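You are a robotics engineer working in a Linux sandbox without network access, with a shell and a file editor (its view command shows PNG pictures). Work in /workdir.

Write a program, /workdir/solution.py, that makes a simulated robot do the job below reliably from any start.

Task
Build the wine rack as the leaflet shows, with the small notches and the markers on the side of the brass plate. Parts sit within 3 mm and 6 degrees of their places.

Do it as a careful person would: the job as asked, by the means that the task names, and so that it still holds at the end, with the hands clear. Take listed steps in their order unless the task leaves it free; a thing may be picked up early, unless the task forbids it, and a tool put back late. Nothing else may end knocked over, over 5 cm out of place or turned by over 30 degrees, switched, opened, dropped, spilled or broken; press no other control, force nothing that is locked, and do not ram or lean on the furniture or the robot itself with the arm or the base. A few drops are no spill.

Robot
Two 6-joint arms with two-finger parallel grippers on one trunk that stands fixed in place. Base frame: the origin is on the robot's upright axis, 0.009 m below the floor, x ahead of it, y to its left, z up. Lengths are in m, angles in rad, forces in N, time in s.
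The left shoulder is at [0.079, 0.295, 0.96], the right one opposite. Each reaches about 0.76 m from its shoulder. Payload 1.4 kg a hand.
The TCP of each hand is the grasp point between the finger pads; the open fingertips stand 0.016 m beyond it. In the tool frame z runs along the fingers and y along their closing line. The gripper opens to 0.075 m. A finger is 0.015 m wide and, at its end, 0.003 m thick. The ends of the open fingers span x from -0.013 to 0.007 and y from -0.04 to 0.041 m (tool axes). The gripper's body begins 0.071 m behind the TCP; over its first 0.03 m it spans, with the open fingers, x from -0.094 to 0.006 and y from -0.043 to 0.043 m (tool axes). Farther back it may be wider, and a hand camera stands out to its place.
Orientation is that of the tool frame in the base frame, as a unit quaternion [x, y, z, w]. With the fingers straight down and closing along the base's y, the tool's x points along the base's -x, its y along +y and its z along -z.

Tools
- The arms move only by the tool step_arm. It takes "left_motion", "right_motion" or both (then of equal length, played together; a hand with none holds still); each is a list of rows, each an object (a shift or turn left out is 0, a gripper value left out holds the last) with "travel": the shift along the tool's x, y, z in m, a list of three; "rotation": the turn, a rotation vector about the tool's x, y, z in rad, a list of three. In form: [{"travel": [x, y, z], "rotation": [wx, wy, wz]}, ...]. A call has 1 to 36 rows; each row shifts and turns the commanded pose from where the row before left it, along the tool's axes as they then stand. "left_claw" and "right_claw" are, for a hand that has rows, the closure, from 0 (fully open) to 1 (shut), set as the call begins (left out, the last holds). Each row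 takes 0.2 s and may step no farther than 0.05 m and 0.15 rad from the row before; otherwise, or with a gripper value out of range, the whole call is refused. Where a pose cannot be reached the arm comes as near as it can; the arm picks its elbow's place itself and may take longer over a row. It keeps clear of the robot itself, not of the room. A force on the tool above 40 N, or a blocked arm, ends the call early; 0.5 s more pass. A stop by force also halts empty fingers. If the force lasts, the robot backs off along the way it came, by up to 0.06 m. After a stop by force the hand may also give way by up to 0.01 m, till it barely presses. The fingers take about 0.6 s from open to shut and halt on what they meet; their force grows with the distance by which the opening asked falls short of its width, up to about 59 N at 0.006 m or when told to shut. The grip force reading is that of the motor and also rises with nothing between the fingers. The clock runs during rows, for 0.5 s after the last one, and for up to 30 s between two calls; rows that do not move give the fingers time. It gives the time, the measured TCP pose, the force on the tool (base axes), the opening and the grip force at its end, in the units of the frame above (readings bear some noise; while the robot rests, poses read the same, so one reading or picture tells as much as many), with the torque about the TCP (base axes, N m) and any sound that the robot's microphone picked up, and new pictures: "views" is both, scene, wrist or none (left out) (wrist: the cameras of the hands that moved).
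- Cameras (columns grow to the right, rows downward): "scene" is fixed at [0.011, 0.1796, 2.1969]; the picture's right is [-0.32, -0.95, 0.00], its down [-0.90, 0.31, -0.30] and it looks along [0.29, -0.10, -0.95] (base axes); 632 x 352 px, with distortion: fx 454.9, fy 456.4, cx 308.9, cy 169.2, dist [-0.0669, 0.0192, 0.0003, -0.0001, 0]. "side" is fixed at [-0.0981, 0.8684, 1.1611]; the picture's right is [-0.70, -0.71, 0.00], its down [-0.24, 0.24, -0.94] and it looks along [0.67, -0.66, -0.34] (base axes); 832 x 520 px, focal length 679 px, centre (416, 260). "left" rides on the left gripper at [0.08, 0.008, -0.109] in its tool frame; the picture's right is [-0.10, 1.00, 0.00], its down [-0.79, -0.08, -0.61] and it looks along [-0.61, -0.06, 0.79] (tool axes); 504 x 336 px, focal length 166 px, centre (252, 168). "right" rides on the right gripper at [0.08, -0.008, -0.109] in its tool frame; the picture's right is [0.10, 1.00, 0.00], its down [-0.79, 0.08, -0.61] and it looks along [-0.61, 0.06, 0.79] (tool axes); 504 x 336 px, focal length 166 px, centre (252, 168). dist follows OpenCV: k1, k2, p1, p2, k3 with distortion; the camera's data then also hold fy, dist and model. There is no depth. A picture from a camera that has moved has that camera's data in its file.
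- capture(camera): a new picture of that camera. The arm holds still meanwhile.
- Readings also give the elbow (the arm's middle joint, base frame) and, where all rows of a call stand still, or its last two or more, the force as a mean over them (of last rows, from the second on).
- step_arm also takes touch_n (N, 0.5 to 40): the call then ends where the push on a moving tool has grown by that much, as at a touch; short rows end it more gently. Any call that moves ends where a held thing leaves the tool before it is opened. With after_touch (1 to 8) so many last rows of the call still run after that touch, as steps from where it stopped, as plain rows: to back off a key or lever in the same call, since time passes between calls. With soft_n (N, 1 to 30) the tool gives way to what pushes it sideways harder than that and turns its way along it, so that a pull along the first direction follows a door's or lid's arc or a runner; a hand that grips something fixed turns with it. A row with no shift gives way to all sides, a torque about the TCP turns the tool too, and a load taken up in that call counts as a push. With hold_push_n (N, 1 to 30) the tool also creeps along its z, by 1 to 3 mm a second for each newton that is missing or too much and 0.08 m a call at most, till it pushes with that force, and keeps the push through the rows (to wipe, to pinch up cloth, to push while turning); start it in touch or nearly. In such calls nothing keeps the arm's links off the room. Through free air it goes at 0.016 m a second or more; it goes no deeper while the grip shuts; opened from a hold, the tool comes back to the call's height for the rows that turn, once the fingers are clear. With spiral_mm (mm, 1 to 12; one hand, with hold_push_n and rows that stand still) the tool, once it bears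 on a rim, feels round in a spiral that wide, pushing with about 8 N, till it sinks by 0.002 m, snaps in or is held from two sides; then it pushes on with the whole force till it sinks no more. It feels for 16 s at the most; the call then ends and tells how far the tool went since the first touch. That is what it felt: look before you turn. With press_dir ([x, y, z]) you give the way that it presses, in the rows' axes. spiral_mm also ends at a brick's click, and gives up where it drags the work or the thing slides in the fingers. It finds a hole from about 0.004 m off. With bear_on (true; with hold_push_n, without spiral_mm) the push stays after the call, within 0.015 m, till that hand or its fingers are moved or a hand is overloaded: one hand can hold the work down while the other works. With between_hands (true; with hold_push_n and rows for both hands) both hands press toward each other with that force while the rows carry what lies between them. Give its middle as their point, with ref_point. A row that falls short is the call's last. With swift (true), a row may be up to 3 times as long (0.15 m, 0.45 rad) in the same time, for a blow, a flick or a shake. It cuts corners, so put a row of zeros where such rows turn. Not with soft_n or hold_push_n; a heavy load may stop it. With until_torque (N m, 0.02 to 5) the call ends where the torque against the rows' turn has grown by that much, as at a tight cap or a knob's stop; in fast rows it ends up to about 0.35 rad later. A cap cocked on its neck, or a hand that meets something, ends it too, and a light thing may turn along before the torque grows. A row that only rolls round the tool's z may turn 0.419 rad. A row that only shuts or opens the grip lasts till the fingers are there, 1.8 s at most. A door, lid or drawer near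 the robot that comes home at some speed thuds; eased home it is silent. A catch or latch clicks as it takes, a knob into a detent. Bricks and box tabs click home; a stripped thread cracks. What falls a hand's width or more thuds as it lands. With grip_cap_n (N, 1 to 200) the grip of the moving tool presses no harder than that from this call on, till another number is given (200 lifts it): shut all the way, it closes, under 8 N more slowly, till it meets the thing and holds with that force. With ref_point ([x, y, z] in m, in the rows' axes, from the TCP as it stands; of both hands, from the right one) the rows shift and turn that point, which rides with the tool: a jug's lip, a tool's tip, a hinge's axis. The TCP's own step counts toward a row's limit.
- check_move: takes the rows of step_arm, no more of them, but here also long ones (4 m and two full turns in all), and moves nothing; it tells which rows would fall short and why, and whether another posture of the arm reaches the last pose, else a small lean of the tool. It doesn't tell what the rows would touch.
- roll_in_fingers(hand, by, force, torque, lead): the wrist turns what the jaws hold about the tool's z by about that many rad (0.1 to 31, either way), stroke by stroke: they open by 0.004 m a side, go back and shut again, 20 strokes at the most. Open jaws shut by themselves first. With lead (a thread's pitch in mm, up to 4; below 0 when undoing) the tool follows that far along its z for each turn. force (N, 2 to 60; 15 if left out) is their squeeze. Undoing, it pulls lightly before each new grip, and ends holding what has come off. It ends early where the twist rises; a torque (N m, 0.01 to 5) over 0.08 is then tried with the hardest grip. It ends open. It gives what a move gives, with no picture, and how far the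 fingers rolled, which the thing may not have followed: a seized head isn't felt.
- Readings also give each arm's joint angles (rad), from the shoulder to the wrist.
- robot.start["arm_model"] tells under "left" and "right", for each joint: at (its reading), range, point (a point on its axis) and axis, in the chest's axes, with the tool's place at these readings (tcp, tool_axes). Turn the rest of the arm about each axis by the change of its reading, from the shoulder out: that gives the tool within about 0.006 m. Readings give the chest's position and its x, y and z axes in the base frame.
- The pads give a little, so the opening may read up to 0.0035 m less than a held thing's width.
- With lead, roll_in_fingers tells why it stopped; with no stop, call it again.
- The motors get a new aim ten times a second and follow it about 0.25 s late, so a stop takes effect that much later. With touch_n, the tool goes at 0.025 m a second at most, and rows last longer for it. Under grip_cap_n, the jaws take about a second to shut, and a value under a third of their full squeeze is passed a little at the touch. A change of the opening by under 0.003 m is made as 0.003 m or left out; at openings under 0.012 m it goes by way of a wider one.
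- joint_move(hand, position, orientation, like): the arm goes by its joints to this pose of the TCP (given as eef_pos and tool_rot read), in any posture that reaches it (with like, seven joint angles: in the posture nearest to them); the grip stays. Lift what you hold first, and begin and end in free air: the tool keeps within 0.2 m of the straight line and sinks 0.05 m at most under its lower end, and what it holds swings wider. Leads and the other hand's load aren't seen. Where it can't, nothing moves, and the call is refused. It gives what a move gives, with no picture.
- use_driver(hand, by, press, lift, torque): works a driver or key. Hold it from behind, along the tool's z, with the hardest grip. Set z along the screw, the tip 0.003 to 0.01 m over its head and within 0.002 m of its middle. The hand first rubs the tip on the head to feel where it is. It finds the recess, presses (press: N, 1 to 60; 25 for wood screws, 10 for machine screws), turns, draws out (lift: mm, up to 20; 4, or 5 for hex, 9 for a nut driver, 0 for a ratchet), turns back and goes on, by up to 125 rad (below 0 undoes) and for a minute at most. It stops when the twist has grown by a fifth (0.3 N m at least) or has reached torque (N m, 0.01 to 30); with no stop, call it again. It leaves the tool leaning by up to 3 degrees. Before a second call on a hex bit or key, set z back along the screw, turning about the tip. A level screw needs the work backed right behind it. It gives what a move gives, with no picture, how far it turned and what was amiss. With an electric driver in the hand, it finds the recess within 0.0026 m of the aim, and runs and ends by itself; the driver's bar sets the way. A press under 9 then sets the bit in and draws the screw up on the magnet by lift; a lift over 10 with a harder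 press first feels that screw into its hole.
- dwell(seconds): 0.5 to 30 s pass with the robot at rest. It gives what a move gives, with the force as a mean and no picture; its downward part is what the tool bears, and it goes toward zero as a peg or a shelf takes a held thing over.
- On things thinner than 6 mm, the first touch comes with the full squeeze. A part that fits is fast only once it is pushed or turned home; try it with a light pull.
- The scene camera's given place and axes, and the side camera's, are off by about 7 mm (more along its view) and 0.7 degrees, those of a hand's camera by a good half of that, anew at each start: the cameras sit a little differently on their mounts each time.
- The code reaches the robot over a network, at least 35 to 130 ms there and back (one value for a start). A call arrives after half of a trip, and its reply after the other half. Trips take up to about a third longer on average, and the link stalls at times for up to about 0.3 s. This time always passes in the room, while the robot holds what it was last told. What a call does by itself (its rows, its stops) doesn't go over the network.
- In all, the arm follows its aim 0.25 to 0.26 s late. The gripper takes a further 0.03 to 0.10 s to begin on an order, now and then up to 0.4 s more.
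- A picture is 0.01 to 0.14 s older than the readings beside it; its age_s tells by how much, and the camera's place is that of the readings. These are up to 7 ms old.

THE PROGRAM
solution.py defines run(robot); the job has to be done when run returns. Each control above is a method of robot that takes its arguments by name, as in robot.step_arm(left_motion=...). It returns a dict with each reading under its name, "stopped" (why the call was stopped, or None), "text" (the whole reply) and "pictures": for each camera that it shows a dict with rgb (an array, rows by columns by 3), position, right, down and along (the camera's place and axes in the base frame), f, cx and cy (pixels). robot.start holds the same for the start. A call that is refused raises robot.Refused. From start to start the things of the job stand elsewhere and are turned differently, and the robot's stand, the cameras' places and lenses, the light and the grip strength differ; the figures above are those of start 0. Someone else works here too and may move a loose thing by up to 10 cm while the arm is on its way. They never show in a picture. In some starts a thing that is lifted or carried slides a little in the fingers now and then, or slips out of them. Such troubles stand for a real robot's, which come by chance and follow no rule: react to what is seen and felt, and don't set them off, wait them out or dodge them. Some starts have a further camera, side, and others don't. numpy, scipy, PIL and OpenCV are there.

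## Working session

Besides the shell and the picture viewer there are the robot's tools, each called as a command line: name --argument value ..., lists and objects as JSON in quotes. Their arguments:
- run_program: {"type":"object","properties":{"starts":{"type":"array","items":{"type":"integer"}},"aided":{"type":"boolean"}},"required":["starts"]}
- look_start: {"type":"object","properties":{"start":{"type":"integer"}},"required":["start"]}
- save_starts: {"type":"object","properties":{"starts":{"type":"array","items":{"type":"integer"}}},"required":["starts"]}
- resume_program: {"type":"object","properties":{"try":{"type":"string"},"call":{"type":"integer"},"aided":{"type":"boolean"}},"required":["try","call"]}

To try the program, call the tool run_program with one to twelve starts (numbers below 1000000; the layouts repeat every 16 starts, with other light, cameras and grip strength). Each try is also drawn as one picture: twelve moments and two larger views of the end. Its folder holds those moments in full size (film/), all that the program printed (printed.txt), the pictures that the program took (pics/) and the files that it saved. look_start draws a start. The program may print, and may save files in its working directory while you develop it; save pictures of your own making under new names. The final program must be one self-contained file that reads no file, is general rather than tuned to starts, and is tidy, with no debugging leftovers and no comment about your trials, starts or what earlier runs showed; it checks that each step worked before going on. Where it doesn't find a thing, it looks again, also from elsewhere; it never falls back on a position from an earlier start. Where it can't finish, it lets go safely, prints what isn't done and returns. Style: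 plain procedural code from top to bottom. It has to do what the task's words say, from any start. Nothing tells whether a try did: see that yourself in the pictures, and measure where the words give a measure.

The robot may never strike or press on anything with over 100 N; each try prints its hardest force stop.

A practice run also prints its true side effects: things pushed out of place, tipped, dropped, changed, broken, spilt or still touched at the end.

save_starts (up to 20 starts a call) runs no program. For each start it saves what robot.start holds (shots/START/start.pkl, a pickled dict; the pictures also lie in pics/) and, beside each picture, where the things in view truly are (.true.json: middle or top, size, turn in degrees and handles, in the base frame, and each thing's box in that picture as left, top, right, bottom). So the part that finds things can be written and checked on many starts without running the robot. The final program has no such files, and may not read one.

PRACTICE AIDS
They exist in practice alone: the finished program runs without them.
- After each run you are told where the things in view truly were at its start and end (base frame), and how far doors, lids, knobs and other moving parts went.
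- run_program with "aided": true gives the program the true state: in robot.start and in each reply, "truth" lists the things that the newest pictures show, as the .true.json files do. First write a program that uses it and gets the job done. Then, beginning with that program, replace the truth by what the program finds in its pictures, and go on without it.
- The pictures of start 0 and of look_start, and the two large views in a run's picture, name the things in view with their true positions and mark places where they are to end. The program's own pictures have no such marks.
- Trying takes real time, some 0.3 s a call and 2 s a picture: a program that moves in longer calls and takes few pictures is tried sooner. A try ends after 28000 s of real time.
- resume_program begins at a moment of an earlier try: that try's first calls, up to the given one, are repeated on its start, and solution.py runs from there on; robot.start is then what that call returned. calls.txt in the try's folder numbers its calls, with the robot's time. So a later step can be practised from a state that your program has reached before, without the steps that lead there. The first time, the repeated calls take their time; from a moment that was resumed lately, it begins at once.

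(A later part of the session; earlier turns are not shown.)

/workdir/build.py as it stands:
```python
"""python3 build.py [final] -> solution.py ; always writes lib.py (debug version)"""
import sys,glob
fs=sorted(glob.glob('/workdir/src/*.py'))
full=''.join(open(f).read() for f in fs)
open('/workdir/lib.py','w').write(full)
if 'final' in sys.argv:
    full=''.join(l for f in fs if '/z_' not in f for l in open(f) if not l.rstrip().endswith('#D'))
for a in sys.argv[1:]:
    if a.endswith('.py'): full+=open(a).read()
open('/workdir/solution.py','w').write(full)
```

run_program --starts '[48,49,50,51,52,53,54,55,56,57,58,59]'

```text
start 48: the program ran to its end; ended at 2056 s after 945 calls; force stops 0; side effects: none; picture: runs/021_start48/film.png
truly, at the start (base frame, m): wine rack base middle [0.563, 0.139, 0.768], turned -81.0 degrees; bottle rail middle [0.493, 0.308, 0.777], turned 9.0 degrees; neck rail middle [0.577, -0.042, 0.777], turned 6.0 degrees; red wine marker middle [0.33, 0.141, 0.764], turned -107.0 degrees; rack post middle [0.374, 0.216, 0.786], turned -124.0 degrees; rack post middle [0.275, 0.529, 0.786], turned 115.0 degrees; rack post middle [0.344, 0.552, 0.786], turned -137.0 degrees; rack post middle [0.301, 0.462, 0.786], turned 34.0 degrees; bottle rail middle [0.443, 0.347, 0.777], turned 10.0 degrees; neck rail middle [0.584, -0.105, 0.777], turned 4.0 degrees; green wine marker middle [0.401, 0.146, 0.764], turned -153.0 degrees; rack post middle [0.375, -0.069, 0.786], turned -14.0 degrees; rack post middle [0.521, -0.278, 0.786], turned -45.0 degrees; rack post middle [0.382, -0.213, 0.786], turned 139.0 degrees; rack post middle [0.692, -0.238, 0.786], turned -66.0 degrees; bottle rail middle [0.462, 0.429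, 0.777], turned 24.0 degrees
truly, at the end (base frame, m): wine rack base middle [0.403, 0.105, 0.768], turned -73.0 degrees; bottle rail middle [0.479, 0.128, 0.995], turned -73.0 degrees; neck rail middle [0.326, 0.082, 0.995], turned 107.0 degrees; red wine marker middle [0.326, 0.084, 0.8], turned -73.0 degrees; rack post middle [0.448, 0.232, 0.848], turned -89.0 degrees; rack post middle [0.51, 0.025, 0.946], turned 87.0 degrees; rack post middle [0.51, 0.024, 0.848], turned 164.0 degrees; rack post middle [0.295, 0.185, 0.848], turned -27.0 degrees; bottle rail middle [0.479, 0.128, 0.897], turned -73.0 degrees; neck rail middle [0.326, 0.082, 0.897], turned 107.0 degrees; green wine marker middle [0.326, 0.082, 0.898], turned 106.0 degrees; rack post middle [0.357, -0.022, 0.848], turned -86.0 degrees; rack post middle [0.357, -0.021, 0.946], turned 7.0 degrees; rack post middle [0.448, 0.232, 0.946], turned 161.0 degrees; rack post middle [0.295, 0.186, 0.946], turned -15.0 degrees; bottle rail middle [0.479, 0.128, 0.799], turned -73.0 degrees
The rack is built.

start 49: the program ran to its end; ended at 2426 s after 1082 calls; force stops 2, the hardest at 40 N; side effects: none; picture: runs/021_start49/film.png
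truly, at the start (base frame, m): wine rack base middle [0.582, 0.066, 0.751], turned -76.0 degrees; bottle rail middle [0.471, 0.229, 0.76], turned -166.0 degrees; neck rail middle [0.582, -0.142, 0.76], turned 5.0 degrees; red wine marker middle [0.397, -0.179, 0.747], turned 97.0 degrees; rack post middle [0.256, 0.404, 0.769], turned 91.0 degrees; rack post middle [0.322, 0.427, 0.769], turned 180.0 degrees; rack post middle [0.445, 0.01, 0.769], turned -123.0 degrees; rack post middle [0.4, -0.037, 0.769], turned 161.0 degrees; bottle rail middle [0.51, 0.3, 0.76], turned 3.0 degrees; neck rail middle [0.584, -0.22, 0.76], turned 10.0 degrees; green wine marker middle [0.34, -0.038, 0.747], turned 44.0 degrees; rack post middle [0.443, -0.086, 0.769], turned 60.0 degrees; rack post middle [0.418, -0.393, 0.769], turned 137.0 degrees; rack post middle [0.519, -0.362, 0.769], turned 175.0 degrees; rack post middle [0.38, -0.245, 0.769], turned 37.0 degrees; bottle rail middle [0.493, 0.359, 0.76], turned 9.0 degrees
truly, at the end (base frame, m): wine rack base middle [0.394, 0.071, 0.751], turned -78.0 degrees; bottle rail middle [0.473, 0.088, 0.782], turned 102.0 degrees; neck rail middle [0.316, 0.053, 0.782], turned 102.0 degrees; red wine marker middle [0.316, 0.054, 0.783], turned 102.0 degrees; rack post middle [0.449, 0.193, 0.929], turned -98.0 degrees; rack post middle [0.449, 0.193, 0.831], turned 40.0 degrees; rack post middle [0.293, 0.159, 0.831], turned -103.0 degrees; rack post middle [0.495, -0.018, 0.929], turned 178.0 degrees; bottle rail middle [0.472, 0.088, 0.88], turned -78.0 degrees; neck rail middle [0.316, 0.053, 0.88], turned 102.0 degrees; green wine marker middle [0.317, 0.053, 0.881], turned 102.0 degrees; rack post middle [0.339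, -0.052, 0.831], turned 113.0 degrees; rack post middle [0.496, -0.018, 0.831], turned -160.0 degrees; rack post middle [0.293, 0.158, 0.929], turned -138.0 degrees; rack post middle [0.339, -0.053, 0.929], turned 121.0 degrees; bottle rail middle [0.472, 0.088, 0.978], turned -78.0 degrees
The rack is built.

start 50: the program ran to its end; ended at 2226 s after 1005 calls; force stops 0; side effects: none; picture: runs/021_start50/film.png
truly, at the start (base frame, m): wine rack base middle [0.583, 0.103, 0.758], turned -89.0 degrees; bottle rail middle [0.585, 0.306, 0.767], turned -2.0 degrees; neck rail middle [0.667, -0.116, 0.767], turned -2.0 degrees; red wine marker middle [0.378, 0.177, 0.754], turned 90.0 degrees; rack post middle [0.399, 0.097, 0.776], turned -96.0 degrees; rack post middle [0.448, 0.555, 0.776], turned -73.0 degrees; rack post middle [0.367, 0.46, 0.776], turned 20.0 degrees; rack post middle [0.44, 0.166, 0.776], turned -175.0 degrees; bottle rail middle [0.47, 0.364, 0.767], turned 3.0 degrees; neck rail middle [0.594, -0.17, 0.767], turned -1.0 degrees; green wine marker middle [0.417, 0.283, 0.754], turned 72.0 degrees; rack post middle [0.432, -0.073, 0.776], turned 123.0 degrees; rack post middle [0.663, -0.393, 0.776], turned 56.0 degrees; rack post middle [0.378, -0.36, 0.776], turned 173.0 degrees; rack post middle [0.428, -0.144, 0.776], turned -109.0 degrees; bottle rail middle [0.616, 0.421, 0.767], turned 4.0 degrees
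truly, at the end (base frame, m): wine rack base middle [0.44, 0.068, 0.758], turned -83.0 degrees; bottle rail middle [0.52, 0.078, 0.789], turned -83.0 degrees; neck rail middle [0.361, 0.059, 0.789], turned 97.0 degrees; red wine marker middle [0.361, 0.059, 0.79], turned 97.0 degrees; rack post middle [0.373, -0.048, 0.838], turned 17.0 degrees; rack post middle [0.507, 0.185, 0.936], turned -118.0 degrees; rack post middle [0.348, 0.166, 0.838], turned -176.0 degrees; rack post middle [0.507, 0.185, 0.838], turned 179.0 degrees; bottle rail middle [0.519, 0.078, 0.985], turned -83.0 degrees; neck rail middle [0.36, 0.059, 0.985], turned 97.0 degrees; green wine marker middle [0.36, 0.062, 0.888], turned -83.0 degrees; rack post middle [0.532, -0.029, 0.936], turned -7.0 degrees; rack post middle [0.348, 0.166, 0.936], turned 129.0 degrees; rack post middle [0.532, -0.029, 0.838], turned 166.0 degrees; rack post middle [0.373, -0.048, 0.936], turned -33.0 degrees; bottle rail middle [0.519, 0.078, 0.887], turned -83.0 degrees
The rack is built.

start 51: the program ran to its end; ended at 1987 s after 919 calls; force stops 0; side effects: none; picture: runs/021_start51/film.png
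truly, at the start (base frame, m): wine rack base middle [0.521, 0.021, 0.753], turned -84.0 degrees; bottle rail middle [0.485, 0.209, 0.762], turned -1.0 degrees; neck rail middle [0.53, -0.146, 0.762], turned 2.0 degrees; red wine marker middle [0.324, 0.164, 0.75], turned -44.0 degrees; rack post middle [0.442, 0.333, 0.771], turned 21.0 degrees; rack post middle [0.284, 0.346, 0.771], turned 92.0 degrees; rack post middle [0.413, 0.538, 0.771], turned 48.0 degrees; rack post middle [0.37, 0.378, 0.771], turned 140.0 degrees; bottle rail middle [0.475, 0.281, 0.762], turned 0.0 degrees; neck rail middle [0.447, -0.217, 0.762], turned 9.0 degrees; green wine marker middle [0.364, -0.032, 0.75], turned 55.0 degrees; rack post middle [0.322, -0.31, 0.771], turned 125.0 degrees; rack post middle [0.299, 0.101, 0.771], turned 67.0 degrees; rack post middle [0.313, -0.086, 0.771], turned 97.0 degrees; rack post middle [0.314, -0.41, 0.771], turned 124.0 degrees; bottle rail middle [0.591, 0.388, 0.762], turned 12.0 degrees
truly, at the end (base frame, m): wine rack base middle [0.377, -0.028, 0.753], turned -63.0 degrees; bottle rail middle [0.448, 0.008, 0.784], turned -63.0 degrees; neck rail middle [0.305, -0.064, 0.784], turned 117.0 degrees; red wine marker middle [0.306, -0.065, 0.786], turned -63.0 degrees; rack post middle [0.256, 0.033, 0.931], turned -155.0 degrees; rack post middle [0.256, 0.033, 0.833], turned 55.0 degrees; rack post middle [0.399, 0.105, 0.931], turned -68.0 degrees; rack post middle [0.399, 0.105, 0.833], turned 125.0 degrees; bottle rail middle [0.448, 0.008, 0.98], turned -63.0 degrees; neck rail middle [0.305, -0.063, 0.98], turned 117.0 degrees; green wine marker middle [0.304, -0.062, 0.884], turned 117.0 degrees; rack post middle [0.353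, -0.16, 0.833], turned 148.0 degrees; rack post middle [0.353, -0.16, 0.931], turned -92.0 degrees; rack post middle [0.496, -0.088, 0.931], turned 80.0 degrees; rack post middle [0.496, -0.088, 0.833], turned 109.0 degrees; bottle rail middle [0.448, 0.008, 0.882], turned -63.0 degrees
The rack is built.

start 52: the program ran to its end; ended at 2620 s after 1097 calls; force stops 1, the hardest at 40 N; side effects: none; picture: runs/021_start52/film.png
truly, at the start (base frame, m): wine rack base middle [0.617, -0.156, 0.761], turned -99.0 degrees; bottle rail middle [0.611, 0.04, 0.77], turned -24.0 degrees; neck rail middle [0.562, -0.322, 0.77], turned -14.0 degrees; red wine marker middle [0.425, 0.114, 0.757], turned 176.0 degrees; rack post middle [0.551, 0.23, 0.779], turned 80.0 degrees; rack post middle [0.402, 0.066, 0.779], turned 89.0 degrees; rack post middle [0.446, -0.015, 0.779], turned -139.0 degrees; rack post middle [0.448, 0.209, 0.779], turned 84.0 degrees; bottle rail middle [0.627, 0.119, 0.77], turned -12.0 degrees; neck rail middle [0.525, -0.375, 0.77], turned -21.0 degrees; green wine marker middle [0.325, -0.333, 0.757], turned 126.0 degrees; rack post middle [0.385, -0.245, 0.779], turned 35.0 degrees; rack post middle [0.45, -0.121, 0.779], turned 41.0 degrees; rack post middle [0.294, -0.453, 0.779], turned 93.0 degrees; rack post middle [0.47, -0.181, 0.779], turned -6.0 degrees; bottle rail middle [0.786, 0.132, 0.77], turned 165.0 degrees
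truly, at the end (base frame, m): wine rack base middle [0.435, -0.101, 0.761], turned -105.0 degrees; bottle rail middle [0.512, -0.121, 0.89], turned 75.0 degrees; neck rail middle [0.357, -0.08, 0.89], turned 75.0 degrees; red wine marker middle [0.357, -0.08, 0.793], turned 75.0 degrees; rack post middle [0.329, -0.184, 0.939], turned 39.0 degrees; rack post middle [0.385, 0.024, 0.841], turned 129.0 degrees; rack post middle [0.385, 0.024, 0.939], turned 180.0 degrees; rack post middle [0.484, -0.226, 0.939], turned 53.0 degrees; bottle rail middle [0.512, -0.122, 0.792], turned 75.0 degrees; neck rail middle [0.358, -0.08, 0.988], turned 75.0 degrees; green wine marker middle [0.357, -0.08, 0.891], turned -105.0 degrees; rack post middle [0.54, -0.017, 0.939], turned 39.0 degrees; rack post middle [0.54, -0.017, 0.841], turned -56.0 degrees; rack post middle [0.33, -0.185, 0.841], turned -83.0 degrees; rack post middle [0.484, -0.226, 0.841], turned 45.0 degrees; bottle rail middle [0.512, -0.121, 0.988], turned -105.0 degrees
The rack is built.

start 53: the program ran to its end; ended at 1736 s after 844 calls; force stops 0; side effects: none; picture: runs/021_start53/film.png
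truly, at the start (base frame, m): wine rack base middle [0.477, -0.022, 0.765], turned -98.0 degrees; bottle rail middle [0.495, 0.174, 0.774], turned -10.0 degrees; neck rail middle [0.428, -0.205, 0.774], turned -6.0 degrees; red wine marker middle [0.335, 0.342, 0.761], turned 116.0 degrees; rack post middle [0.291, -0.102, 0.783], turned 179.0 degrees; rack post middle [0.478, 0.408, 0.783], turned 141.0 degrees; rack post middle [0.414, 0.365, 0.783], turned 129.0 degrees; rack post middle [0.292, 0.261, 0.783], turned 94.0 degrees; bottle rail middle [0.617, 0.209, 0.774], turned 168.0 degrees; neck rail middle [0.418, -0.275, 0.774], turned -6.0 degrees; green wine marker middle [0.296, 0.045, 0.761], turned -82.0 degrees; rack post middle [0.23, -0.111, 0.783], turned -20.0 degrees; rack post middle [0.349, 0.092, 0.783], turned -172.0 degrees; rack post middle [0.419, -0.376, 0.783], turned 15.0 degrees; rack post middle [0.202, -0.331, 0.783], turned 151.0 degrees; bottle rail middle [0.581, 0.298, 0.774], turned -18.0 degrees
truly, at the end (base frame, m): wine rack base middle [0.328, 0.018, 0.765], turned -99.0 degrees; bottle rail middle [0.407, 0.005, 0.894], turned -99.0 degrees; neck rail middle [0.249, 0.03, 0.796], turned 81.0 degrees; red wine marker middle [0.249, 0.032, 0.797], turned 81.0 degrees; rack post middle [0.39, -0.101, 0.845], turned 69.0 degrees; rack post middle [0.424, 0.112, 0.943], turned 97.0 degrees; rack post middle [0.266, 0.137, 0.943], turned -29.0 degrees; rack post middle [0.266, 0.137, 0.845], turned 98.0 degrees; bottle rail middle [0.407, 0.005, 0.992], turned 81.0 degrees; neck rail middle [0.249, 0.03, 0.894], turned 81.0 degrees; green wine marker middle [0.249, 0.03, 0.895], turned -99.0 degrees; rack post middle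 [0.232, -0.077, 0.845], turned -101.0 degrees; rack post middle [0.424, 0.112, 0.845], turned 75.0 degrees; rack post middle [0.39, -0.102, 0.943], turned 139.0 degrees; rack post middle [0.232, -0.077, 0.943], turned 128.0 degrees; bottle rail middle [0.407, 0.005, 0.796], turned -99.0 degrees
The rack is built.

start 54: the program ran to its end; ended at 2047 s after 902 calls; force stops 0; side effects: none; picture: runs/021_start54/film.png
truly, at the start (base frame, m): wine rack base middle [0.606, -0.012, 0.752], turned -99.0 degrees; bottle rail middle [0.562, 0.215, 0.761], turned -12.0 degrees; neck rail middle [0.552, -0.198, 0.761], turned -14.0 degrees; red wine marker middle [0.49, 0.166, 0.748], turned -160.0 degrees; rack post middle [0.458, 0.415, 0.77], turned -83.0 degrees; rack post middle [0.578, 0.449, 0.77], turned -69.0 degrees; rack post middle [0.433, 0.194, 0.77], turned 34.0 degrees; rack post middle [0.417, 0.332, 0.77], turned 71.0 degrees; bottle rail middle [0.717, 0.243, 0.761], turned -9.0 degrees; neck rail middle [0.498, -0.251, 0.761], turned -15.0 degrees; green wine marker middle [0.427, 0.066, 0.748], turned -158.0 degrees; rack post middle [0.439, -0.079, 0.77], turned 129.0 degrees; rack post middle [0.424, -0.333, 0.77], turned -60.0 degrees; rack post middle [0.343, -0.346, 0.77], turned -79.0 degrees; rack post middle [0.381, -0.279, 0.77], turned -37.0 degrees; bottle rail middle [0.65, 0.344, 0.761], turned -21.0 degrees
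truly, at the end (base frame, m): wine rack base middle [0.452, -0.098, 0.752], turned -41.0 degrees; bottle rail middle [0.504, -0.037, 0.783], turned -41.0 degrees; neck rail middle [0.4, -0.158, 0.783], turned -41.0 degrees; red wine marker middle [0.4, -0.159, 0.784], turned 139.0 degrees; rack post middle [0.482, -0.228, 0.93], turned -130.0 degrees; rack post middle [0.317, -0.088, 0.93], turned -147.0 degrees; rack post middle [0.421, 0.033, 0.832], turned 42.0 degrees; rack post middle [0.421, 0.034, 0.93], turned 61.0 degrees; bottle rail middle [0.503, -0.037, 0.979], turned -41.0 degrees; neck rail middle [0.399, -0.158, 0.979], turned -41.0 degrees; green wine marker middle [0.399, -0.158, 0.882], turned 139.0 degrees; rack post middle [0.482, -0.228, 0.832], turned 124.0 degrees; rack post middle [0.318, -0.088, 0.832], turned 141.0 degrees; rack post middle [0.586, -0.107, 0.832], turned -98.0 degrees; rack post middle [0.585, -0.107, 0.93], turned -74.0 degrees; bottle rail middle [0.503, -0.037, 0.881], turned -41.0 degrees
Stopped: no top bar can be brought to the rack
Not mounted: top bar

start 55: the program ran to its end; ended at 2241 s after 1005 calls; force stops 0; side effects: none; picture: runs/021_start55/film.png
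truly, at the start (base frame, m): wine rack base middle [0.603, 0.077, 0.761], turned -84.0 degrees; bottle rail middle [0.677, 0.309, 0.77], turned 2.0 degrees; neck rail middle [0.608, -0.098, 0.77], turned -4.0 degrees; red wine marker middle [0.402, 0.096, 0.757], turned -156.0 degrees; rack post middle [0.423, 0.164, 0.779], turned 149.0 degrees; rack post middle [0.432, 0.033, 0.779], turned -35.0 degrees; rack post middle [0.491, 0.28, 0.779], turned -63.0 degrees; rack post middle [0.676, 0.427, 0.779], turned 31.0 degrees; bottle rail middle [0.518, 0.354, 0.77], turned 0.0 degrees; neck rail middle [0.564, -0.184, 0.77], turned -8.0 degrees; green wine marker middle [0.357, 0.257, 0.757], turned 22.0 degrees; rack post middle [0.4, -0.154, 0.779], turned -67.0 degrees; rack post middle [0.404, -0.066, 0.779], turned -4.0 degrees; rack post middle [0.458, 0.096, 0.779], turned 116.0 degrees; rack post middle [0.414, -0.369, 0.779], turned 4.0 degrees; bottle rail middle [0.546, 0.606, 0.77], turned 173.0 degrees
truly, at the end (base frame, m): wine rack base middle [0.447, 0.095, 0.761], turned -78.0 degrees; bottle rail middle [0.525, 0.111, 0.988], turned -78.0 degrees; neck rail middle [0.368, 0.078, 0.792], turned 102.0 degrees; red wine marker middle [0.368, 0.078, 0.793], turned 101.0 degrees; rack post middle [0.503, 0.217, 0.841], turned 116.0 degrees; rack post middle [0.503, 0.217, 0.939], turned 125.0 degrees; rack post middle [0.346, 0.184, 0.939], turned 57.0 degrees; rack post middle [0.389, -0.027, 0.939], turned -28.0 degrees; bottle rail middle [0.525, 0.111, 0.792], turned -78.0 degrees; neck rail middle [0.367, 0.079, 0.988], turned 102.0 degrees; green wine marker middle [0.367, 0.079, 0.891], turned -79.0 degrees; rack post middle [0.546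, 0.005, 0.939], turned -28.0 degrees; rack post middle [0.39, -0.028, 0.841], turned 10.0 degrees; rack post middle [0.346, 0.184, 0.841], turned -104.0 degrees; rack post middle [0.547, 0.005, 0.841], turned -4.0 degrees; bottle rail middle [0.525, 0.111, 0.89], turned 102.0 degrees
The rack is built.

start 56: the program ran to its end; ended at 1866 s after 873 calls; force stops 1, the hardest at 40 N; side effects: none; picture: runs/021_start56/film.png
truly, at the start (base frame, m): wine rack base middle [0.452, -0.089, 0.763], turned -95.0 degrees; bottle rail middle [0.443, 0.083, 0.772], turned -9.0 degrees; neck rail middle [0.445, -0.28, 0.772], turned -8.0 degrees; red wine marker middle [0.279, 0.022, 0.76], turned -22.0 degrees; rack post middle [0.357, 0.364, 0.781], turned -149.0 degrees; rack post middle [0.395, 0.41, 0.781], turned 123.0 degrees; rack post middle [0.242, 0.266, 0.781], turned 21.0 degrees; rack post middle [0.313, 0.309, 0.781], turned -70.0 degrees; bottle rail middle [0.496, 0.14, 0.772], turned -17.0 degrees; neck rail middle [0.372, -0.352, 0.772], turned -1.0 degrees; green wine marker middle [0.27, -0.045, 0.76], turned 35.0 degrees; rack post middle [0.284, -0.218, 0.781], turned -97.0 degrees; rack post middle [0.209, -0.26, 0.781], turned -79.0 degrees; rack post middle [0.233, -0.179, 0.781], turned -109.0 degrees; rack post middle [0.234, -0.57, 0.781], turned -24.0 degrees; bottle rail middle [0.462, 0.206, 0.772], turned -9.0 degrees
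truly, at the end (base frame, m): wine rack base middle [0.352, -0.036, 0.763], turned -70.0 degrees; bottle rail middle [0.427, -0.009, 0.794], turned -70.0 degrees; neck rail middle [0.276, -0.064, 0.892], turned 110.0 degrees; red wine marker middle [0.276, -0.063, 0.796], turned -70.0 degrees; rack post middle [0.239, 0.038, 0.843], turned 170.0 degrees; rack post middle [0.39, 0.093, 0.843], turned 38.0 degrees; rack post middle [0.464, -0.11, 0.941], turned -44.0 degrees; rack post middle [0.39, 0.093, 0.941], turned -57.0 degrees; bottle rail middle [0.427, -0.008, 0.892], turned -70.0 degrees; neck rail middle [0.276, -0.064, 0.794], turned 110.0 degrees; green wine marker middle [0.275, -0.062, 0.894], turned 110.0 degrees; rack post middle [0.313, -0.165, 0.941], turned -82.0 degrees; rack post middle [0.314, -0.165, 0.843], turned -119.0 degrees; rack post middle [0.239, 0.038, 0.941], turned 128.0 degrees; rack post middle [0.464, -0.11, 0.843], turned 40.0 degrees; bottle rail middle [0.427, -0.008, 0.99], turned -70.0 degrees
The rack is built.

start 57: the program ran to its end; ended at 1832 s after 888 calls; force stops 0; side effects: none; picture: runs/021_start57/film.png
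truly, at the start (base frame, m): wine rack base middle [0.456, 0.001, 0.765], turned -101.0 degrees; bottle rail middle [0.492, 0.187, 0.774], turned -12.0 degrees; neck rail middle [0.473, -0.203, 0.774], turned -2.0 degrees; red wine marker middle [0.25, 0.076, 0.761], turned -112.0 degrees; rack post middle [0.269, 0.224, 0.783], turned -59.0 degrees; rack post middle [0.306, 0.176, 0.783], turned -110.0 degrees; rack post middle [0.292, -0.033, 0.783], turned 53.0 degrees; rack post middle [0.364, 0.428, 0.783], turned 13.0 degrees; bottle rail middle [0.539, 0.268, 0.774], turned -19.0 degrees; neck rail middle [0.353, -0.261, 0.774], turned 169.0 degrees; green wine marker middle [0.234, -0.059, 0.761], turned 79.0 degrees; rack post middle [0.318, -0.43, 0.783], turned 168.0 degrees; rack post middle [0.316, 0.031, 0.783], turned 105.0 degrees; rack post middle [0.237, -0.004, 0.783], turned 103.0 degrees; rack post middle [0.22, -0.309, 0.783], turned -121.0 degrees; bottle rail middle [0.312, 0.448, 0.774], turned 83.0 degrees
truly, at the end (base frame, m): wine rack base middle [0.33, 0.04, 0.765], turned -95.0 degrees; bottle rail middle [0.41, 0.033, 0.796], turned -95.0 degrees; neck rail middle [0.25, 0.046, 0.796], turned 85.0 degrees; red wine marker middle [0.25, 0.046, 0.797], turned -95.0 degrees; rack post middle [0.259, 0.154, 0.943], turned 9.0 degrees; rack post middle [0.259, 0.154, 0.845], turned -21.0 degrees; rack post middle [0.419, 0.14, 0.845], turned -6.0 degrees; rack post middle [0.418, 0.141, 0.943], turned -4.0 degrees; bottle rail middle [0.409, 0.033, 0.894], turned -95.0 degrees; neck rail middle [0.25, 0.047, 0.894], turned -95.0 degrees; green wine marker middle [0.25, 0.046, 0.895], turned 85.0 degrees; rack post middle [0.241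, -0.061, 0.845], turned -127.0 degrees; rack post middle [0.241, -0.061, 0.943], turned 110.0 degrees; rack post middle [0.4, -0.075, 0.845], turned 79.0 degrees; rack post middle [0.4, -0.074, 0.943], turned -34.0 degrees; bottle rail middle [0.409, 0.033, 0.992], turned -95.0 degrees
The rack is built.

start 58: the program ran to its end; ended at 2917 s after 1134 calls; force stops 0; side effects: wr post03 on the floor; picture: runs/021_start58/film.png
truly, at the start (base frame, m): wine rack base middle [0.536, 0.069, 0.766], turned -2.0 degrees; bottle rail middle [0.487, 0.305, 0.775], turned -6.0 degrees; neck rail middle [0.548, -0.071, 0.775], turned -1.0 degrees; red wine marker middle [0.339, 0.067, 0.763], turned -119.0 degrees; rack post middle [0.332, 0.194, 0.784], turned -29.0 degrees; rack post middle [0.58, 0.218, 0.784], turned 112.0 degrees; rack post middle [0.41, 0.239, 0.784], turned 38.0 degrees; rack post middle [0.748, 0.481, 0.784], turned -148.0 degrees; bottle rail middle [0.511, 0.381, 0.775], turned -4.0 degrees; neck rail middle [0.536, -0.122, 0.775], turned -3.0 degrees; green wine marker middle [0.523, 0.228, 0.763], turned -118.0 degrees; rack post middle [0.431, -0.169, 0.784], turned 148.0 degrees; rack post middle [0.35, -0.093, 0.784], turned 0.0 degrees; rack post middle [0.34, -0.231, 0.784], turned 50.0 degrees; rack post middle [0.303, -0.126, 0.784], turned -70.0 degrees; bottle rail middle [0.529, 0.43, 0.775], turned -1.0 degrees
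truly, at the end (base frame, m): wine rack base middle [0.438, 0.017, 0.766], turned 26.0 degrees; bottle rail middle [0.403, 0.089, 0.797], turned 26.0 degrees; neck rail middle [0.613, -0.125, 0.775], turned 5.0 degrees; red wine marker middle [0.472, -0.055, 0.799], turned -154.0 degrees; rack post middle [0.501, 0.136, 0.846], turned 26.0 degrees; rack post middle [0.57, -0.008, 0.944], turned 109.0 degrees; rack post middle [0.375, -0.102, 0.944], turned -31.0 degrees; rack post middle [-0.004, 0.669, 0.02], turned -154.0 degrees; bottle rail middle [0.417, 0.368, 0.775], turned -7.0 degrees; neck rail middle [0.473, -0.055, 0.797], turned 26.0 degrees; green wine marker middle [0.471, -0.055, 0.897], turned 26.0 degrees; rack post middle [0.57, -0.008, 0.846], turned 115.0 degrees; rack post middle [0.306, 0.042, 0.846], turned 50.0 degrees; rack post middle [0.376, -0.102, 0.846], turned 105.0 degrees; rack post middle [0.501, 0.135, 0.944], turned -95.0 degrees; bottle rail middle [0.403, 0.089, 0.895], turned 26.0 degrees
Stopped: no post can be brought to the rack
Not mounted: post, neck rail, bottle rail, blue marker, top bar, top bar

start 59: the program ran to its end; ended at 2099 s after 913 calls; force stops 0; side effects: none; picture: runs/021_start59/film.png
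truly, at the start (base frame, m): wine rack base middle [0.558, 0.018, 0.748], turned -105.0 degrees; bottle rail middle [0.571, 0.2, 0.757], turned 173.0 degrees; neck rail middle [0.443, -0.145, 0.757], turned -11.0 degrees; red wine marker middle [0.418, 0.28, 0.745], turned 109.0 degrees; rack post middle [0.482, 0.427, 0.766], turned 136.0 degrees; rack post middle [0.409, 0.203, 0.766], turned -111.0 degrees; rack post middle [0.564, 0.465, 0.766], turned 155.0 degrees; rack post middle [0.714, 0.447, 0.766], turned 26.0 degrees; bottle rail middle [0.606, 0.272, 0.757], turned -15.0 degrees; neck rail middle [0.488, -0.213, 0.757], turned -8.0 degrees; green wine marker middle [0.373, 0.055, 0.745], turned 166.0 degrees; rack post middle [0.3, -0.251, 0.766], turned -103.0 degrees; rack post middle [0.361, -0.085, 0.766], turned -102.0 degrees; rack post middle [0.432, -0.307, 0.766], turned 9.0 degrees; rack post middle [0.365, -0.013, 0.766], turned 43.0 degrees; bottle rail middle [0.665, 0.323, 0.757], turned -6.0 degrees
truly, at the end (base frame, m): wine rack base middle [0.462, 0.017, 0.748], turned -68.0 degrees; bottle rail middle [0.535, 0.048, 0.779], turned 112.0 degrees; neck rail middle [0.387, -0.013, 0.877], turned 113.0 degrees; red wine marker middle [0.387, -0.013, 0.781], turned 113.0 degrees; rack post middle [0.494, 0.148, 0.828], turned 128.0 degrees; rack post middle [0.346, 0.087, 0.828], turned 90.0 degrees; rack post middle [0.494, 0.148, 0.926], turned 94.0 degrees; rack post middle [0.346, 0.087, 0.926], turned 12.0 degrees; bottle rail middle [0.535, 0.048, 0.877], turned -68.0 degrees; neck rail middle [0.388, -0.013, 0.779], turned 112.0 degrees; green wine marker middle [0.387, -0.013, 0.879], turned 113.0 degrees; rack post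 middle [0.576, -0.052, 0.926], turned -133.0 degrees; rack post middle [0.429, -0.113, 0.926], turned -82.0 degrees; rack post middle [0.576, -0.052, 0.828], turned 16.0 degrees; rack post middle [0.429, -0.113, 0.828], turned 20.0 degrees; bottle rail middle [0.535, 0.048, 0.975], turned -68.0 degrees
The rack is built.
```

View /workdir/runs/021_start54/film.png

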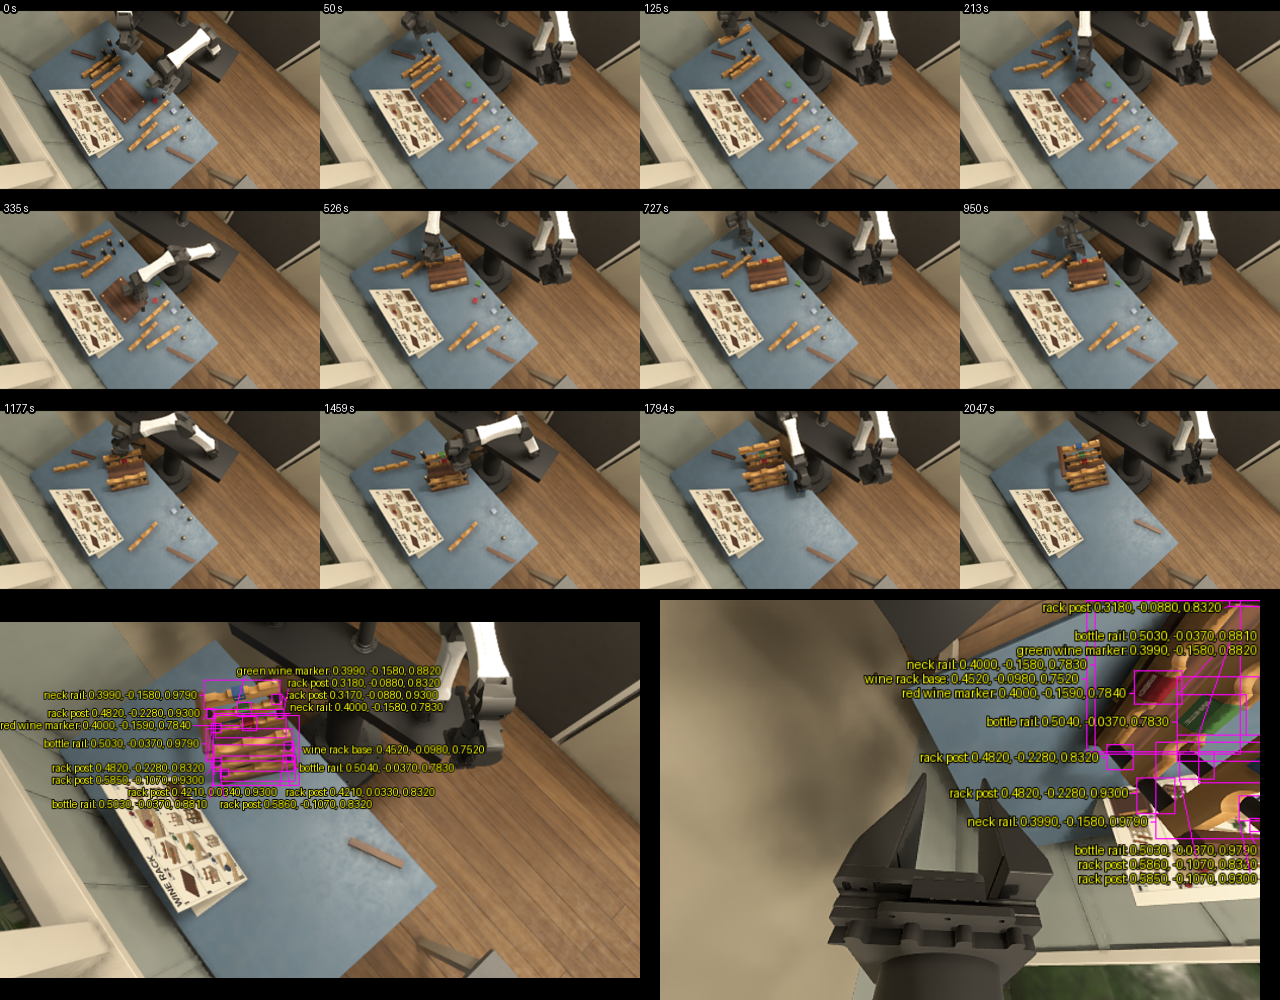

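View /workdir/runs/021_start58/film.png

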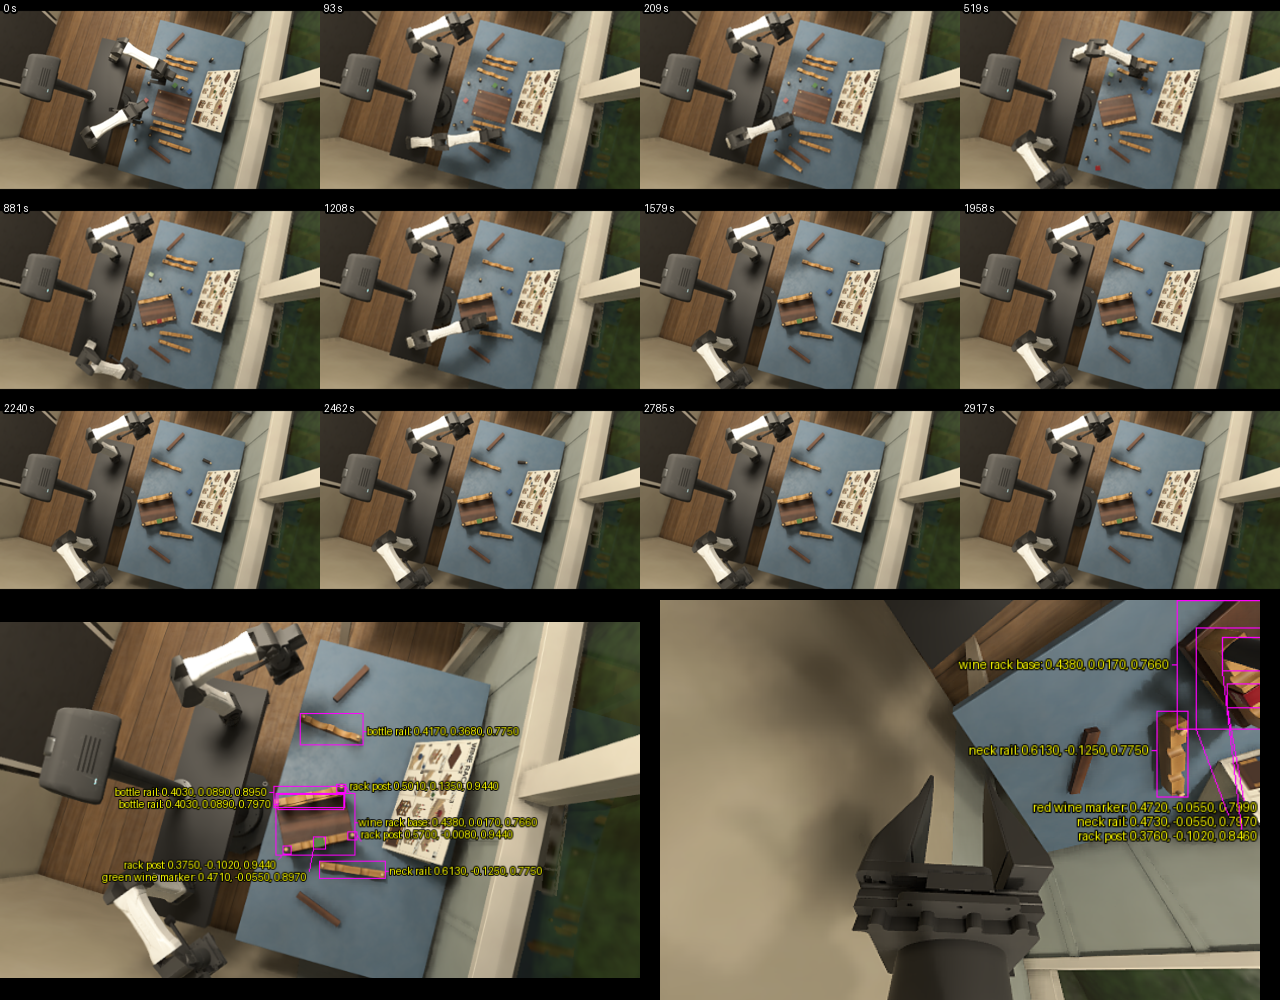

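```bash
cd /workdir && cp solution.py final_v1.py && python3 build.py && cat cfg.json && grep -i "stop" runs/021_start{49,52,56}/calls.txt | head; head -3 runs/021_start49/calls.txt | cut -c1-200; ls runs/021_start49
```

```text
{"turns":80}
1 3.8 s step_arm
2 7.0 s step_arm
3 8.1 s dwell
calls.txt
film
film.png
pics
printed.txt
solution.py
```

run_program --starts '[49,50,52,54,56,58]' --aided true

```text
start 49: the program ran to its end; ended at 2515 s after 1081 calls; force stops 0; side effects: none; picture: runs/022_start49/film.png
truly, at the start (base frame, m): wine rack base middle [0.582, 0.066, 0.751], turned -76.0 degrees; bottle rail middle [0.471, 0.229, 0.76], turned -166.0 degrees; neck rail middle [0.582, -0.142, 0.76], turned 5.0 degrees; red wine marker middle [0.397, -0.179, 0.747], turned 97.0 degrees; rack post middle [0.256, 0.404, 0.769], turned 91.0 degrees; rack post middle [0.322, 0.427, 0.769], turned 180.0 degrees; rack post middle [0.445, 0.01, 0.769], turned -123.0 degrees; rack post middle [0.4, -0.037, 0.769], turned 161.0 degrees; bottle rail middle [0.51, 0.3, 0.76], turned 3.0 degrees; neck rail middle [0.584, -0.22, 0.76], turned 10.0 degrees; green wine marker middle [0.34, -0.038, 0.747], turned 44.0 degrees; rack post middle [0.443, -0.086, 0.769], turned 60.0 degrees; rack post middle [0.418, -0.393, 0.769], turned 137.0 degrees; rack post middle [0.519, -0.362, 0.769], turned 175.0 degrees; rack post middle [0.38, -0.245, 0.769], turned 37.0 degrees; bottle rail middle [0.493, 0.359, 0.76], turned 9.0 degrees
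truly, at the end (base frame, m): wine rack base middle [0.395, 0.07, 0.751], turned -78.0 degrees; bottle rail middle [0.473, 0.086, 0.978], turned 102.0 degrees; neck rail middle [0.317, 0.054, 0.782], turned 102.0 degrees; red wine marker middle [0.317, 0.055, 0.783], turned 102.0 degrees; rack post middle [0.295, 0.16, 0.831], turned -95.0 degrees; rack post middle [0.452, 0.192, 0.831], turned 82.0 degrees; rack post middle [0.338, -0.051, 0.929], turned 169.0 degrees; rack post middle [0.295, 0.16, 0.929], turned 76.0 degrees; bottle rail middle [0.474, 0.086, 0.782], turned -78.0 degrees; neck rail middle [0.317, 0.054, 0.88], turned 102.0 degrees; green wine marker middle [0.316, 0.055, 0.881], turned 101.0 degrees; rack post middle [0.338, -0.052, 0.831], turned 151.0 degrees; rack post middle [0.495, -0.02, 0.831], turned 149.0 degrees; rack post middle [0.495, -0.02, 0.929], turned 179.0 degrees; rack post middle [0.452, 0.192, 0.929], turned 80.0 degrees; bottle rail middle [0.473, 0.086, 0.88], turned -79.0 degrees
cfg {'turns': 80} /workdir/runs/022_start49 2
The rack is built.

start 50: the program ran to its end; ended at 2155 s after 972 calls; force stops 1, the hardest at 40 N; side effects: none; picture: runs/022_start50/film.png
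truly, at the start (base frame, m): wine rack base middle [0.583, 0.103, 0.758], turned -89.0 degrees; bottle rail middle [0.585, 0.306, 0.767], turned -2.0 degrees; neck rail middle [0.667, -0.116, 0.767], turned -2.0 degrees; red wine marker middle [0.378, 0.177, 0.754], turned 90.0 degrees; rack post middle [0.399, 0.097, 0.776], turned -96.0 degrees; rack post middle [0.448, 0.555, 0.776], turned -73.0 degrees; rack post middle [0.367, 0.46, 0.776], turned 20.0 degrees; rack post middle [0.44, 0.166, 0.776], turned -175.0 degrees; bottle rail middle [0.47, 0.364, 0.767], turned 3.0 degrees; neck rail middle [0.594, -0.17, 0.767], turned -1.0 degrees; green wine marker middle [0.417, 0.283, 0.754], turned 72.0 degrees; rack post middle [0.432, -0.073, 0.776], turned 123.0 degrees; rack post middle [0.663, -0.393, 0.776], turned 56.0 degrees; rack post middle [0.378, -0.36, 0.776], turned 173.0 degrees; rack post middle [0.428, -0.144, 0.776], turned -109.0 degrees; bottle rail middle [0.616, 0.421, 0.767], turned 4.0 degrees
truly, at the end (base frame, m): wine rack base middle [0.443, 0.066, 0.758], turned -84.0 degrees; bottle rail middle [0.523, 0.073, 0.789], turned -84.0 degrees; neck rail middle [0.364, 0.058, 0.789], turned 96.0 degrees; red wine marker middle [0.363, 0.058, 0.79], turned 95.0 degrees; rack post middle [0.374, -0.05, 0.838], turned -115.0 degrees; rack post middle [0.512, 0.181, 0.936], turned -125.0 degrees; rack post middle [0.353, 0.165, 0.838], turned -176.0 degrees; rack post middle [0.512, 0.181, 0.838], turned -178.0 degrees; bottle rail middle [0.523, 0.073, 0.887], turned -84.0 degrees; neck rail middle [0.364, 0.058, 0.985], turned 96.0 degrees; green wine marker middle [0.363, 0.06, 0.888], turned 96.0 degrees; rack post middle [0.374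, -0.05, 0.936], turned 164.0 degrees; rack post middle [0.353, 0.165, 0.936], turned 123.0 degrees; rack post middle [0.534, -0.034, 0.838], turned 164.0 degrees; rack post middle [0.534, -0.034, 0.936], turned -70.0 degrees; bottle rail middle [0.523, 0.073, 0.985], turned -84.0 degrees
cfg {'turns': 80} /workdir/runs/022_start50 2
The rack is built.

start 52: the program ran to its end; ended at 2395 s after 1078 calls; force stops 0; side effects: none; picture: runs/022_start52/film.png
truly, at the start (base frame, m): wine rack base middle [0.617, -0.156, 0.761], turned -99.0 degrees; bottle rail middle [0.611, 0.04, 0.77], turned -24.0 degrees; neck rail middle [0.562, -0.322, 0.77], turned -14.0 degrees; red wine marker middle [0.425, 0.114, 0.757], turned 176.0 degrees; rack post middle [0.551, 0.23, 0.779], turned 80.0 degrees; rack post middle [0.402, 0.066, 0.779], turned 89.0 degrees; rack post middle [0.446, -0.015, 0.779], turned -139.0 degrees; rack post middle [0.448, 0.209, 0.779], turned 84.0 degrees; bottle rail middle [0.627, 0.119, 0.77], turned -12.0 degrees; neck rail middle [0.525, -0.375, 0.77], turned -21.0 degrees; green wine marker middle [0.325, -0.333, 0.757], turned 126.0 degrees; rack post middle [0.385, -0.245, 0.779], turned 35.0 degrees; rack post middle [0.45, -0.121, 0.779], turned 41.0 degrees; rack post middle [0.294, -0.453, 0.779], turned 93.0 degrees; rack post middle [0.47, -0.181, 0.779], turned -6.0 degrees; bottle rail middle [0.786, 0.132, 0.77], turned 165.0 degrees
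truly, at the end (base frame, m): wine rack base middle [0.505, -0.107, 0.761], turned -43.0 degrees; bottle rail middle [0.559, -0.049, 0.792], turned -43.0 degrees; neck rail middle [0.45, -0.166, 0.792], turned -43.0 degrees; red wine marker middle [0.449, -0.165, 0.793], turned 137.0 degrees; rack post middle [0.371, -0.092, 0.939], turned 22.0 degrees; rack post middle [0.481, 0.025, 0.939], turned -139.0 degrees; rack post middle [0.481, 0.025, 0.841], turned -163.0 degrees; rack post middle [0.529, -0.24, 0.939], turned 56.0 degrees; bottle rail middle [0.56, -0.049, 0.89], turned -43.0 degrees; neck rail middle [0.45, -0.166, 0.89], turned -43.0 degrees; green wine marker middle [0.451, -0.167, 0.891], turned 137.0 degrees; rack post middle [0.529, -0.24, 0.841], turned -16.0 degrees; rack post middle [0.371, -0.092, 0.841], turned 48.0 degrees; rack post middle [0.639, -0.123, 0.939], turned 83.0 degrees; rack post middle [0.638, -0.123, 0.841], turned 68.0 degrees; bottle rail middle [0.56, -0.049, 0.988], turned 137.0 degrees
cfg {'turns': 80} /workdir/runs/022_start52 2
The rack is built.

start 54: the program ran to its end; ended at 2145 s after 935 calls; force stops 0; side effects: none; picture: runs/022_start54/film.png
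truly, at the start (base frame, m): wine rack base middle [0.606, -0.012, 0.752], turned -99.0 degrees; bottle rail middle [0.562, 0.215, 0.761], turned -12.0 degrees; neck rail middle [0.552, -0.198, 0.761], turned -14.0 degrees; red wine marker middle [0.49, 0.166, 0.748], turned -160.0 degrees; rack post middle [0.458, 0.415, 0.77], turned -83.0 degrees; rack post middle [0.578, 0.449, 0.77], turned -69.0 degrees; rack post middle [0.433, 0.194, 0.77], turned 34.0 degrees; rack post middle [0.417, 0.332, 0.77], turned 71.0 degrees; bottle rail middle [0.717, 0.243, 0.761], turned -9.0 degrees; neck rail middle [0.498, -0.251, 0.761], turned -15.0 degrees; green wine marker middle [0.427, 0.066, 0.748], turned -158.0 degrees; rack post middle [0.439, -0.079, 0.77], turned 129.0 degrees; rack post middle [0.424, -0.333, 0.77], turned -60.0 degrees; rack post middle [0.343, -0.346, 0.77], turned -79.0 degrees; rack post middle [0.381, -0.279, 0.77], turned -37.0 degrees; bottle rail middle [0.65, 0.344, 0.761], turned -21.0 degrees
truly, at the end (base frame, m): wine rack base middle [0.451, -0.1, 0.752], turned -40.0 degrees; bottle rail middle [0.502, -0.039, 0.783], turned -40.0 degrees; neck rail middle [0.399, -0.161, 0.783], turned -40.0 degrees; red wine marker middle [0.399, -0.161, 0.784], turned 140.0 degrees; rack post middle [0.42, 0.031, 0.93], turned -137.0 degrees; rack post middle [0.482, -0.231, 0.93], turned -112.0 degrees; rack post middle [0.42, 0.031, 0.832], turned 28.0 degrees; rack post middle [0.316, -0.091, 0.93], turned 36.0 degrees; bottle rail middle [0.502, -0.039, 0.979], turned -40.0 degrees; neck rail middle [0.399, -0.161, 0.979], turned -40.0 degrees; green wine marker middle [0.4, -0.162, 0.882], turned 140.0 degrees; rack post middle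 [0.482, -0.231, 0.832], turned 100.0 degrees; rack post middle [0.317, -0.092, 0.832], turned -7.0 degrees; rack post middle [0.585, -0.108, 0.832], turned -99.0 degrees; rack post middle [0.585, -0.108, 0.93], turned -73.0 degrees; bottle rail middle [0.502, -0.039, 0.881], turned -40.0 degrees
cfg {'turns': 80} /workdir/runs/022_start54 2
The rack is built.

start 56: the program ran to its end; ended at 1795 s after 842 calls; force stops 0; side effects: none; picture: runs/022_start56/film.png
truly, at the start (base frame, m): wine rack base middle [0.452, -0.089, 0.763], turned -95.0 degrees; bottle rail middle [0.443, 0.083, 0.772], turned -9.0 degrees; neck rail middle [0.445, -0.28, 0.772], turned -8.0 degrees; red wine marker middle [0.279, 0.022, 0.76], turned -22.0 degrees; rack post middle [0.357, 0.364, 0.781], turned -149.0 degrees; rack post middle [0.395, 0.41, 0.781], turned 123.0 degrees; rack post middle [0.242, 0.266, 0.781], turned 21.0 degrees; rack post middle [0.313, 0.309, 0.781], turned -70.0 degrees; bottle rail middle [0.496, 0.14, 0.772], turned -17.0 degrees; neck rail middle [0.372, -0.352, 0.772], turned -1.0 degrees; green wine marker middle [0.27, -0.045, 0.76], turned 35.0 degrees; rack post middle [0.284, -0.218, 0.781], turned -97.0 degrees; rack post middle [0.209, -0.26, 0.781], turned -79.0 degrees; rack post middle [0.233, -0.179, 0.781], turned -109.0 degrees; rack post middle [0.234, -0.57, 0.781], turned -24.0 degrees; bottle rail middle [0.462, 0.206, 0.772], turned -9.0 degrees
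truly, at the end (base frame, m): wine rack base middle [0.313, 0.024, 0.763], turned -86.0 degrees; bottle rail middle [0.393, 0.03, 0.794], turned -86.0 degrees; neck rail middle [0.233, 0.02, 0.892], turned 94.0 degrees; red wine marker middle [0.233, 0.02, 0.796], turned -86.0 degrees; rack post middle [0.24, -0.088, 0.843], turned 73.0 degrees; rack post middle [0.386, 0.138, 0.843], turned 21.0 degrees; rack post middle [0.385, 0.138, 0.941], turned 37.0 degrees; rack post middle [0.226, 0.127, 0.843], turned -99.0 degrees; bottle rail middle [0.392, 0.03, 0.99], turned -86.0 degrees; neck rail middle [0.233, 0.019, 0.794], turned 94.0 degrees; green wine marker middle [0.233, 0.02, 0.894], turned -86.0 degrees; rack post middle [0.399, -0.078, 0.941], turned -128.0 degrees; rack post middle [0.226, 0.128, 0.941], turned -121.0 degrees; rack post middle [0.24, -0.088, 0.941], turned -137.0 degrees; rack post middle [0.4, -0.078, 0.843], turned 32.0 degrees; bottle rail middle [0.393, 0.03, 0.892], turned -86.0 degrees
cfg {'turns': 80} /workdir/runs/022_start56 2
The rack is built.

start 58: the program ran to its end; ended at 2266 s after 1053 calls; force stops 0; side effects: none; picture: runs/022_start58/film.png
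truly, at the start (base frame, m): wine rack base middle [0.536, 0.069, 0.766], turned -2.0 degrees; bottle rail middle [0.487, 0.305, 0.775], turned -6.0 degrees; neck rail middle [0.548, -0.071, 0.775], turned -1.0 degrees; red wine marker middle [0.339, 0.067, 0.763], turned -119.0 degrees; rack post middle [0.332, 0.194, 0.784], turned -29.0 degrees; rack post middle [0.58, 0.218, 0.784], turned 112.0 degrees; rack post middle [0.41, 0.239, 0.784], turned 38.0 degrees; rack post middle [0.748, 0.481, 0.784], turned -148.0 degrees; bottle rail middle [0.511, 0.381, 0.775], turned -4.0 degrees; neck rail middle [0.536, -0.122, 0.775], turned -3.0 degrees; green wine marker middle [0.523, 0.228, 0.763], turned -118.0 degrees; rack post middle [0.431, -0.169, 0.784], turned 148.0 degrees; rack post middle [0.35, -0.093, 0.784], turned 0.0 degrees; rack post middle [0.34, -0.231, 0.784], turned 50.0 degrees; rack post middle [0.303, -0.126, 0.784], turned -70.0 degrees; bottle rail middle [0.529, 0.43, 0.775], turned -1.0 degrees
truly, at the end (base frame, m): wine rack base middle [0.44, 0.014, 0.766], turned 25.0 degrees; bottle rail middle [0.406, 0.086, 0.797], turned 25.0 degrees; neck rail middle [0.473, -0.059, 0.993], turned 24.0 degrees; red wine marker middle [0.472, -0.059, 0.799], turned -155.0 degrees; rack post middle [0.505, 0.131, 0.846], turned -95.0 degrees; rack post middle [0.571, -0.014, 0.944], turned 100.0 degrees; rack post middle [0.571, -0.014, 0.846], turned 54.0 degrees; rack post middle [0.308, 0.042, 0.944], turned 159.0 degrees; bottle rail middle [0.407, 0.087, 0.993], turned 24.0 degrees; neck rail middle [0.473, -0.059, 0.797], turned 25.0 degrees; green wine marker middle [0.472, -0.059, 0.897], turned 24.0 degrees; rack post middle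 [0.505, 0.132, 0.944], turned 146.0 degrees; rack post middle [0.374, -0.104, 0.846], turned -1.0 degrees; rack post middle [0.308, 0.042, 0.846], turned 17.0 degrees; rack post middle [0.374, -0.103, 0.944], turned 152.0 degrees; bottle rail middle [0.407, 0.087, 0.895], turned 24.0 degrees
cfg {'turns': 80} /workdir/runs/022_start58 2
The rack is built.
```

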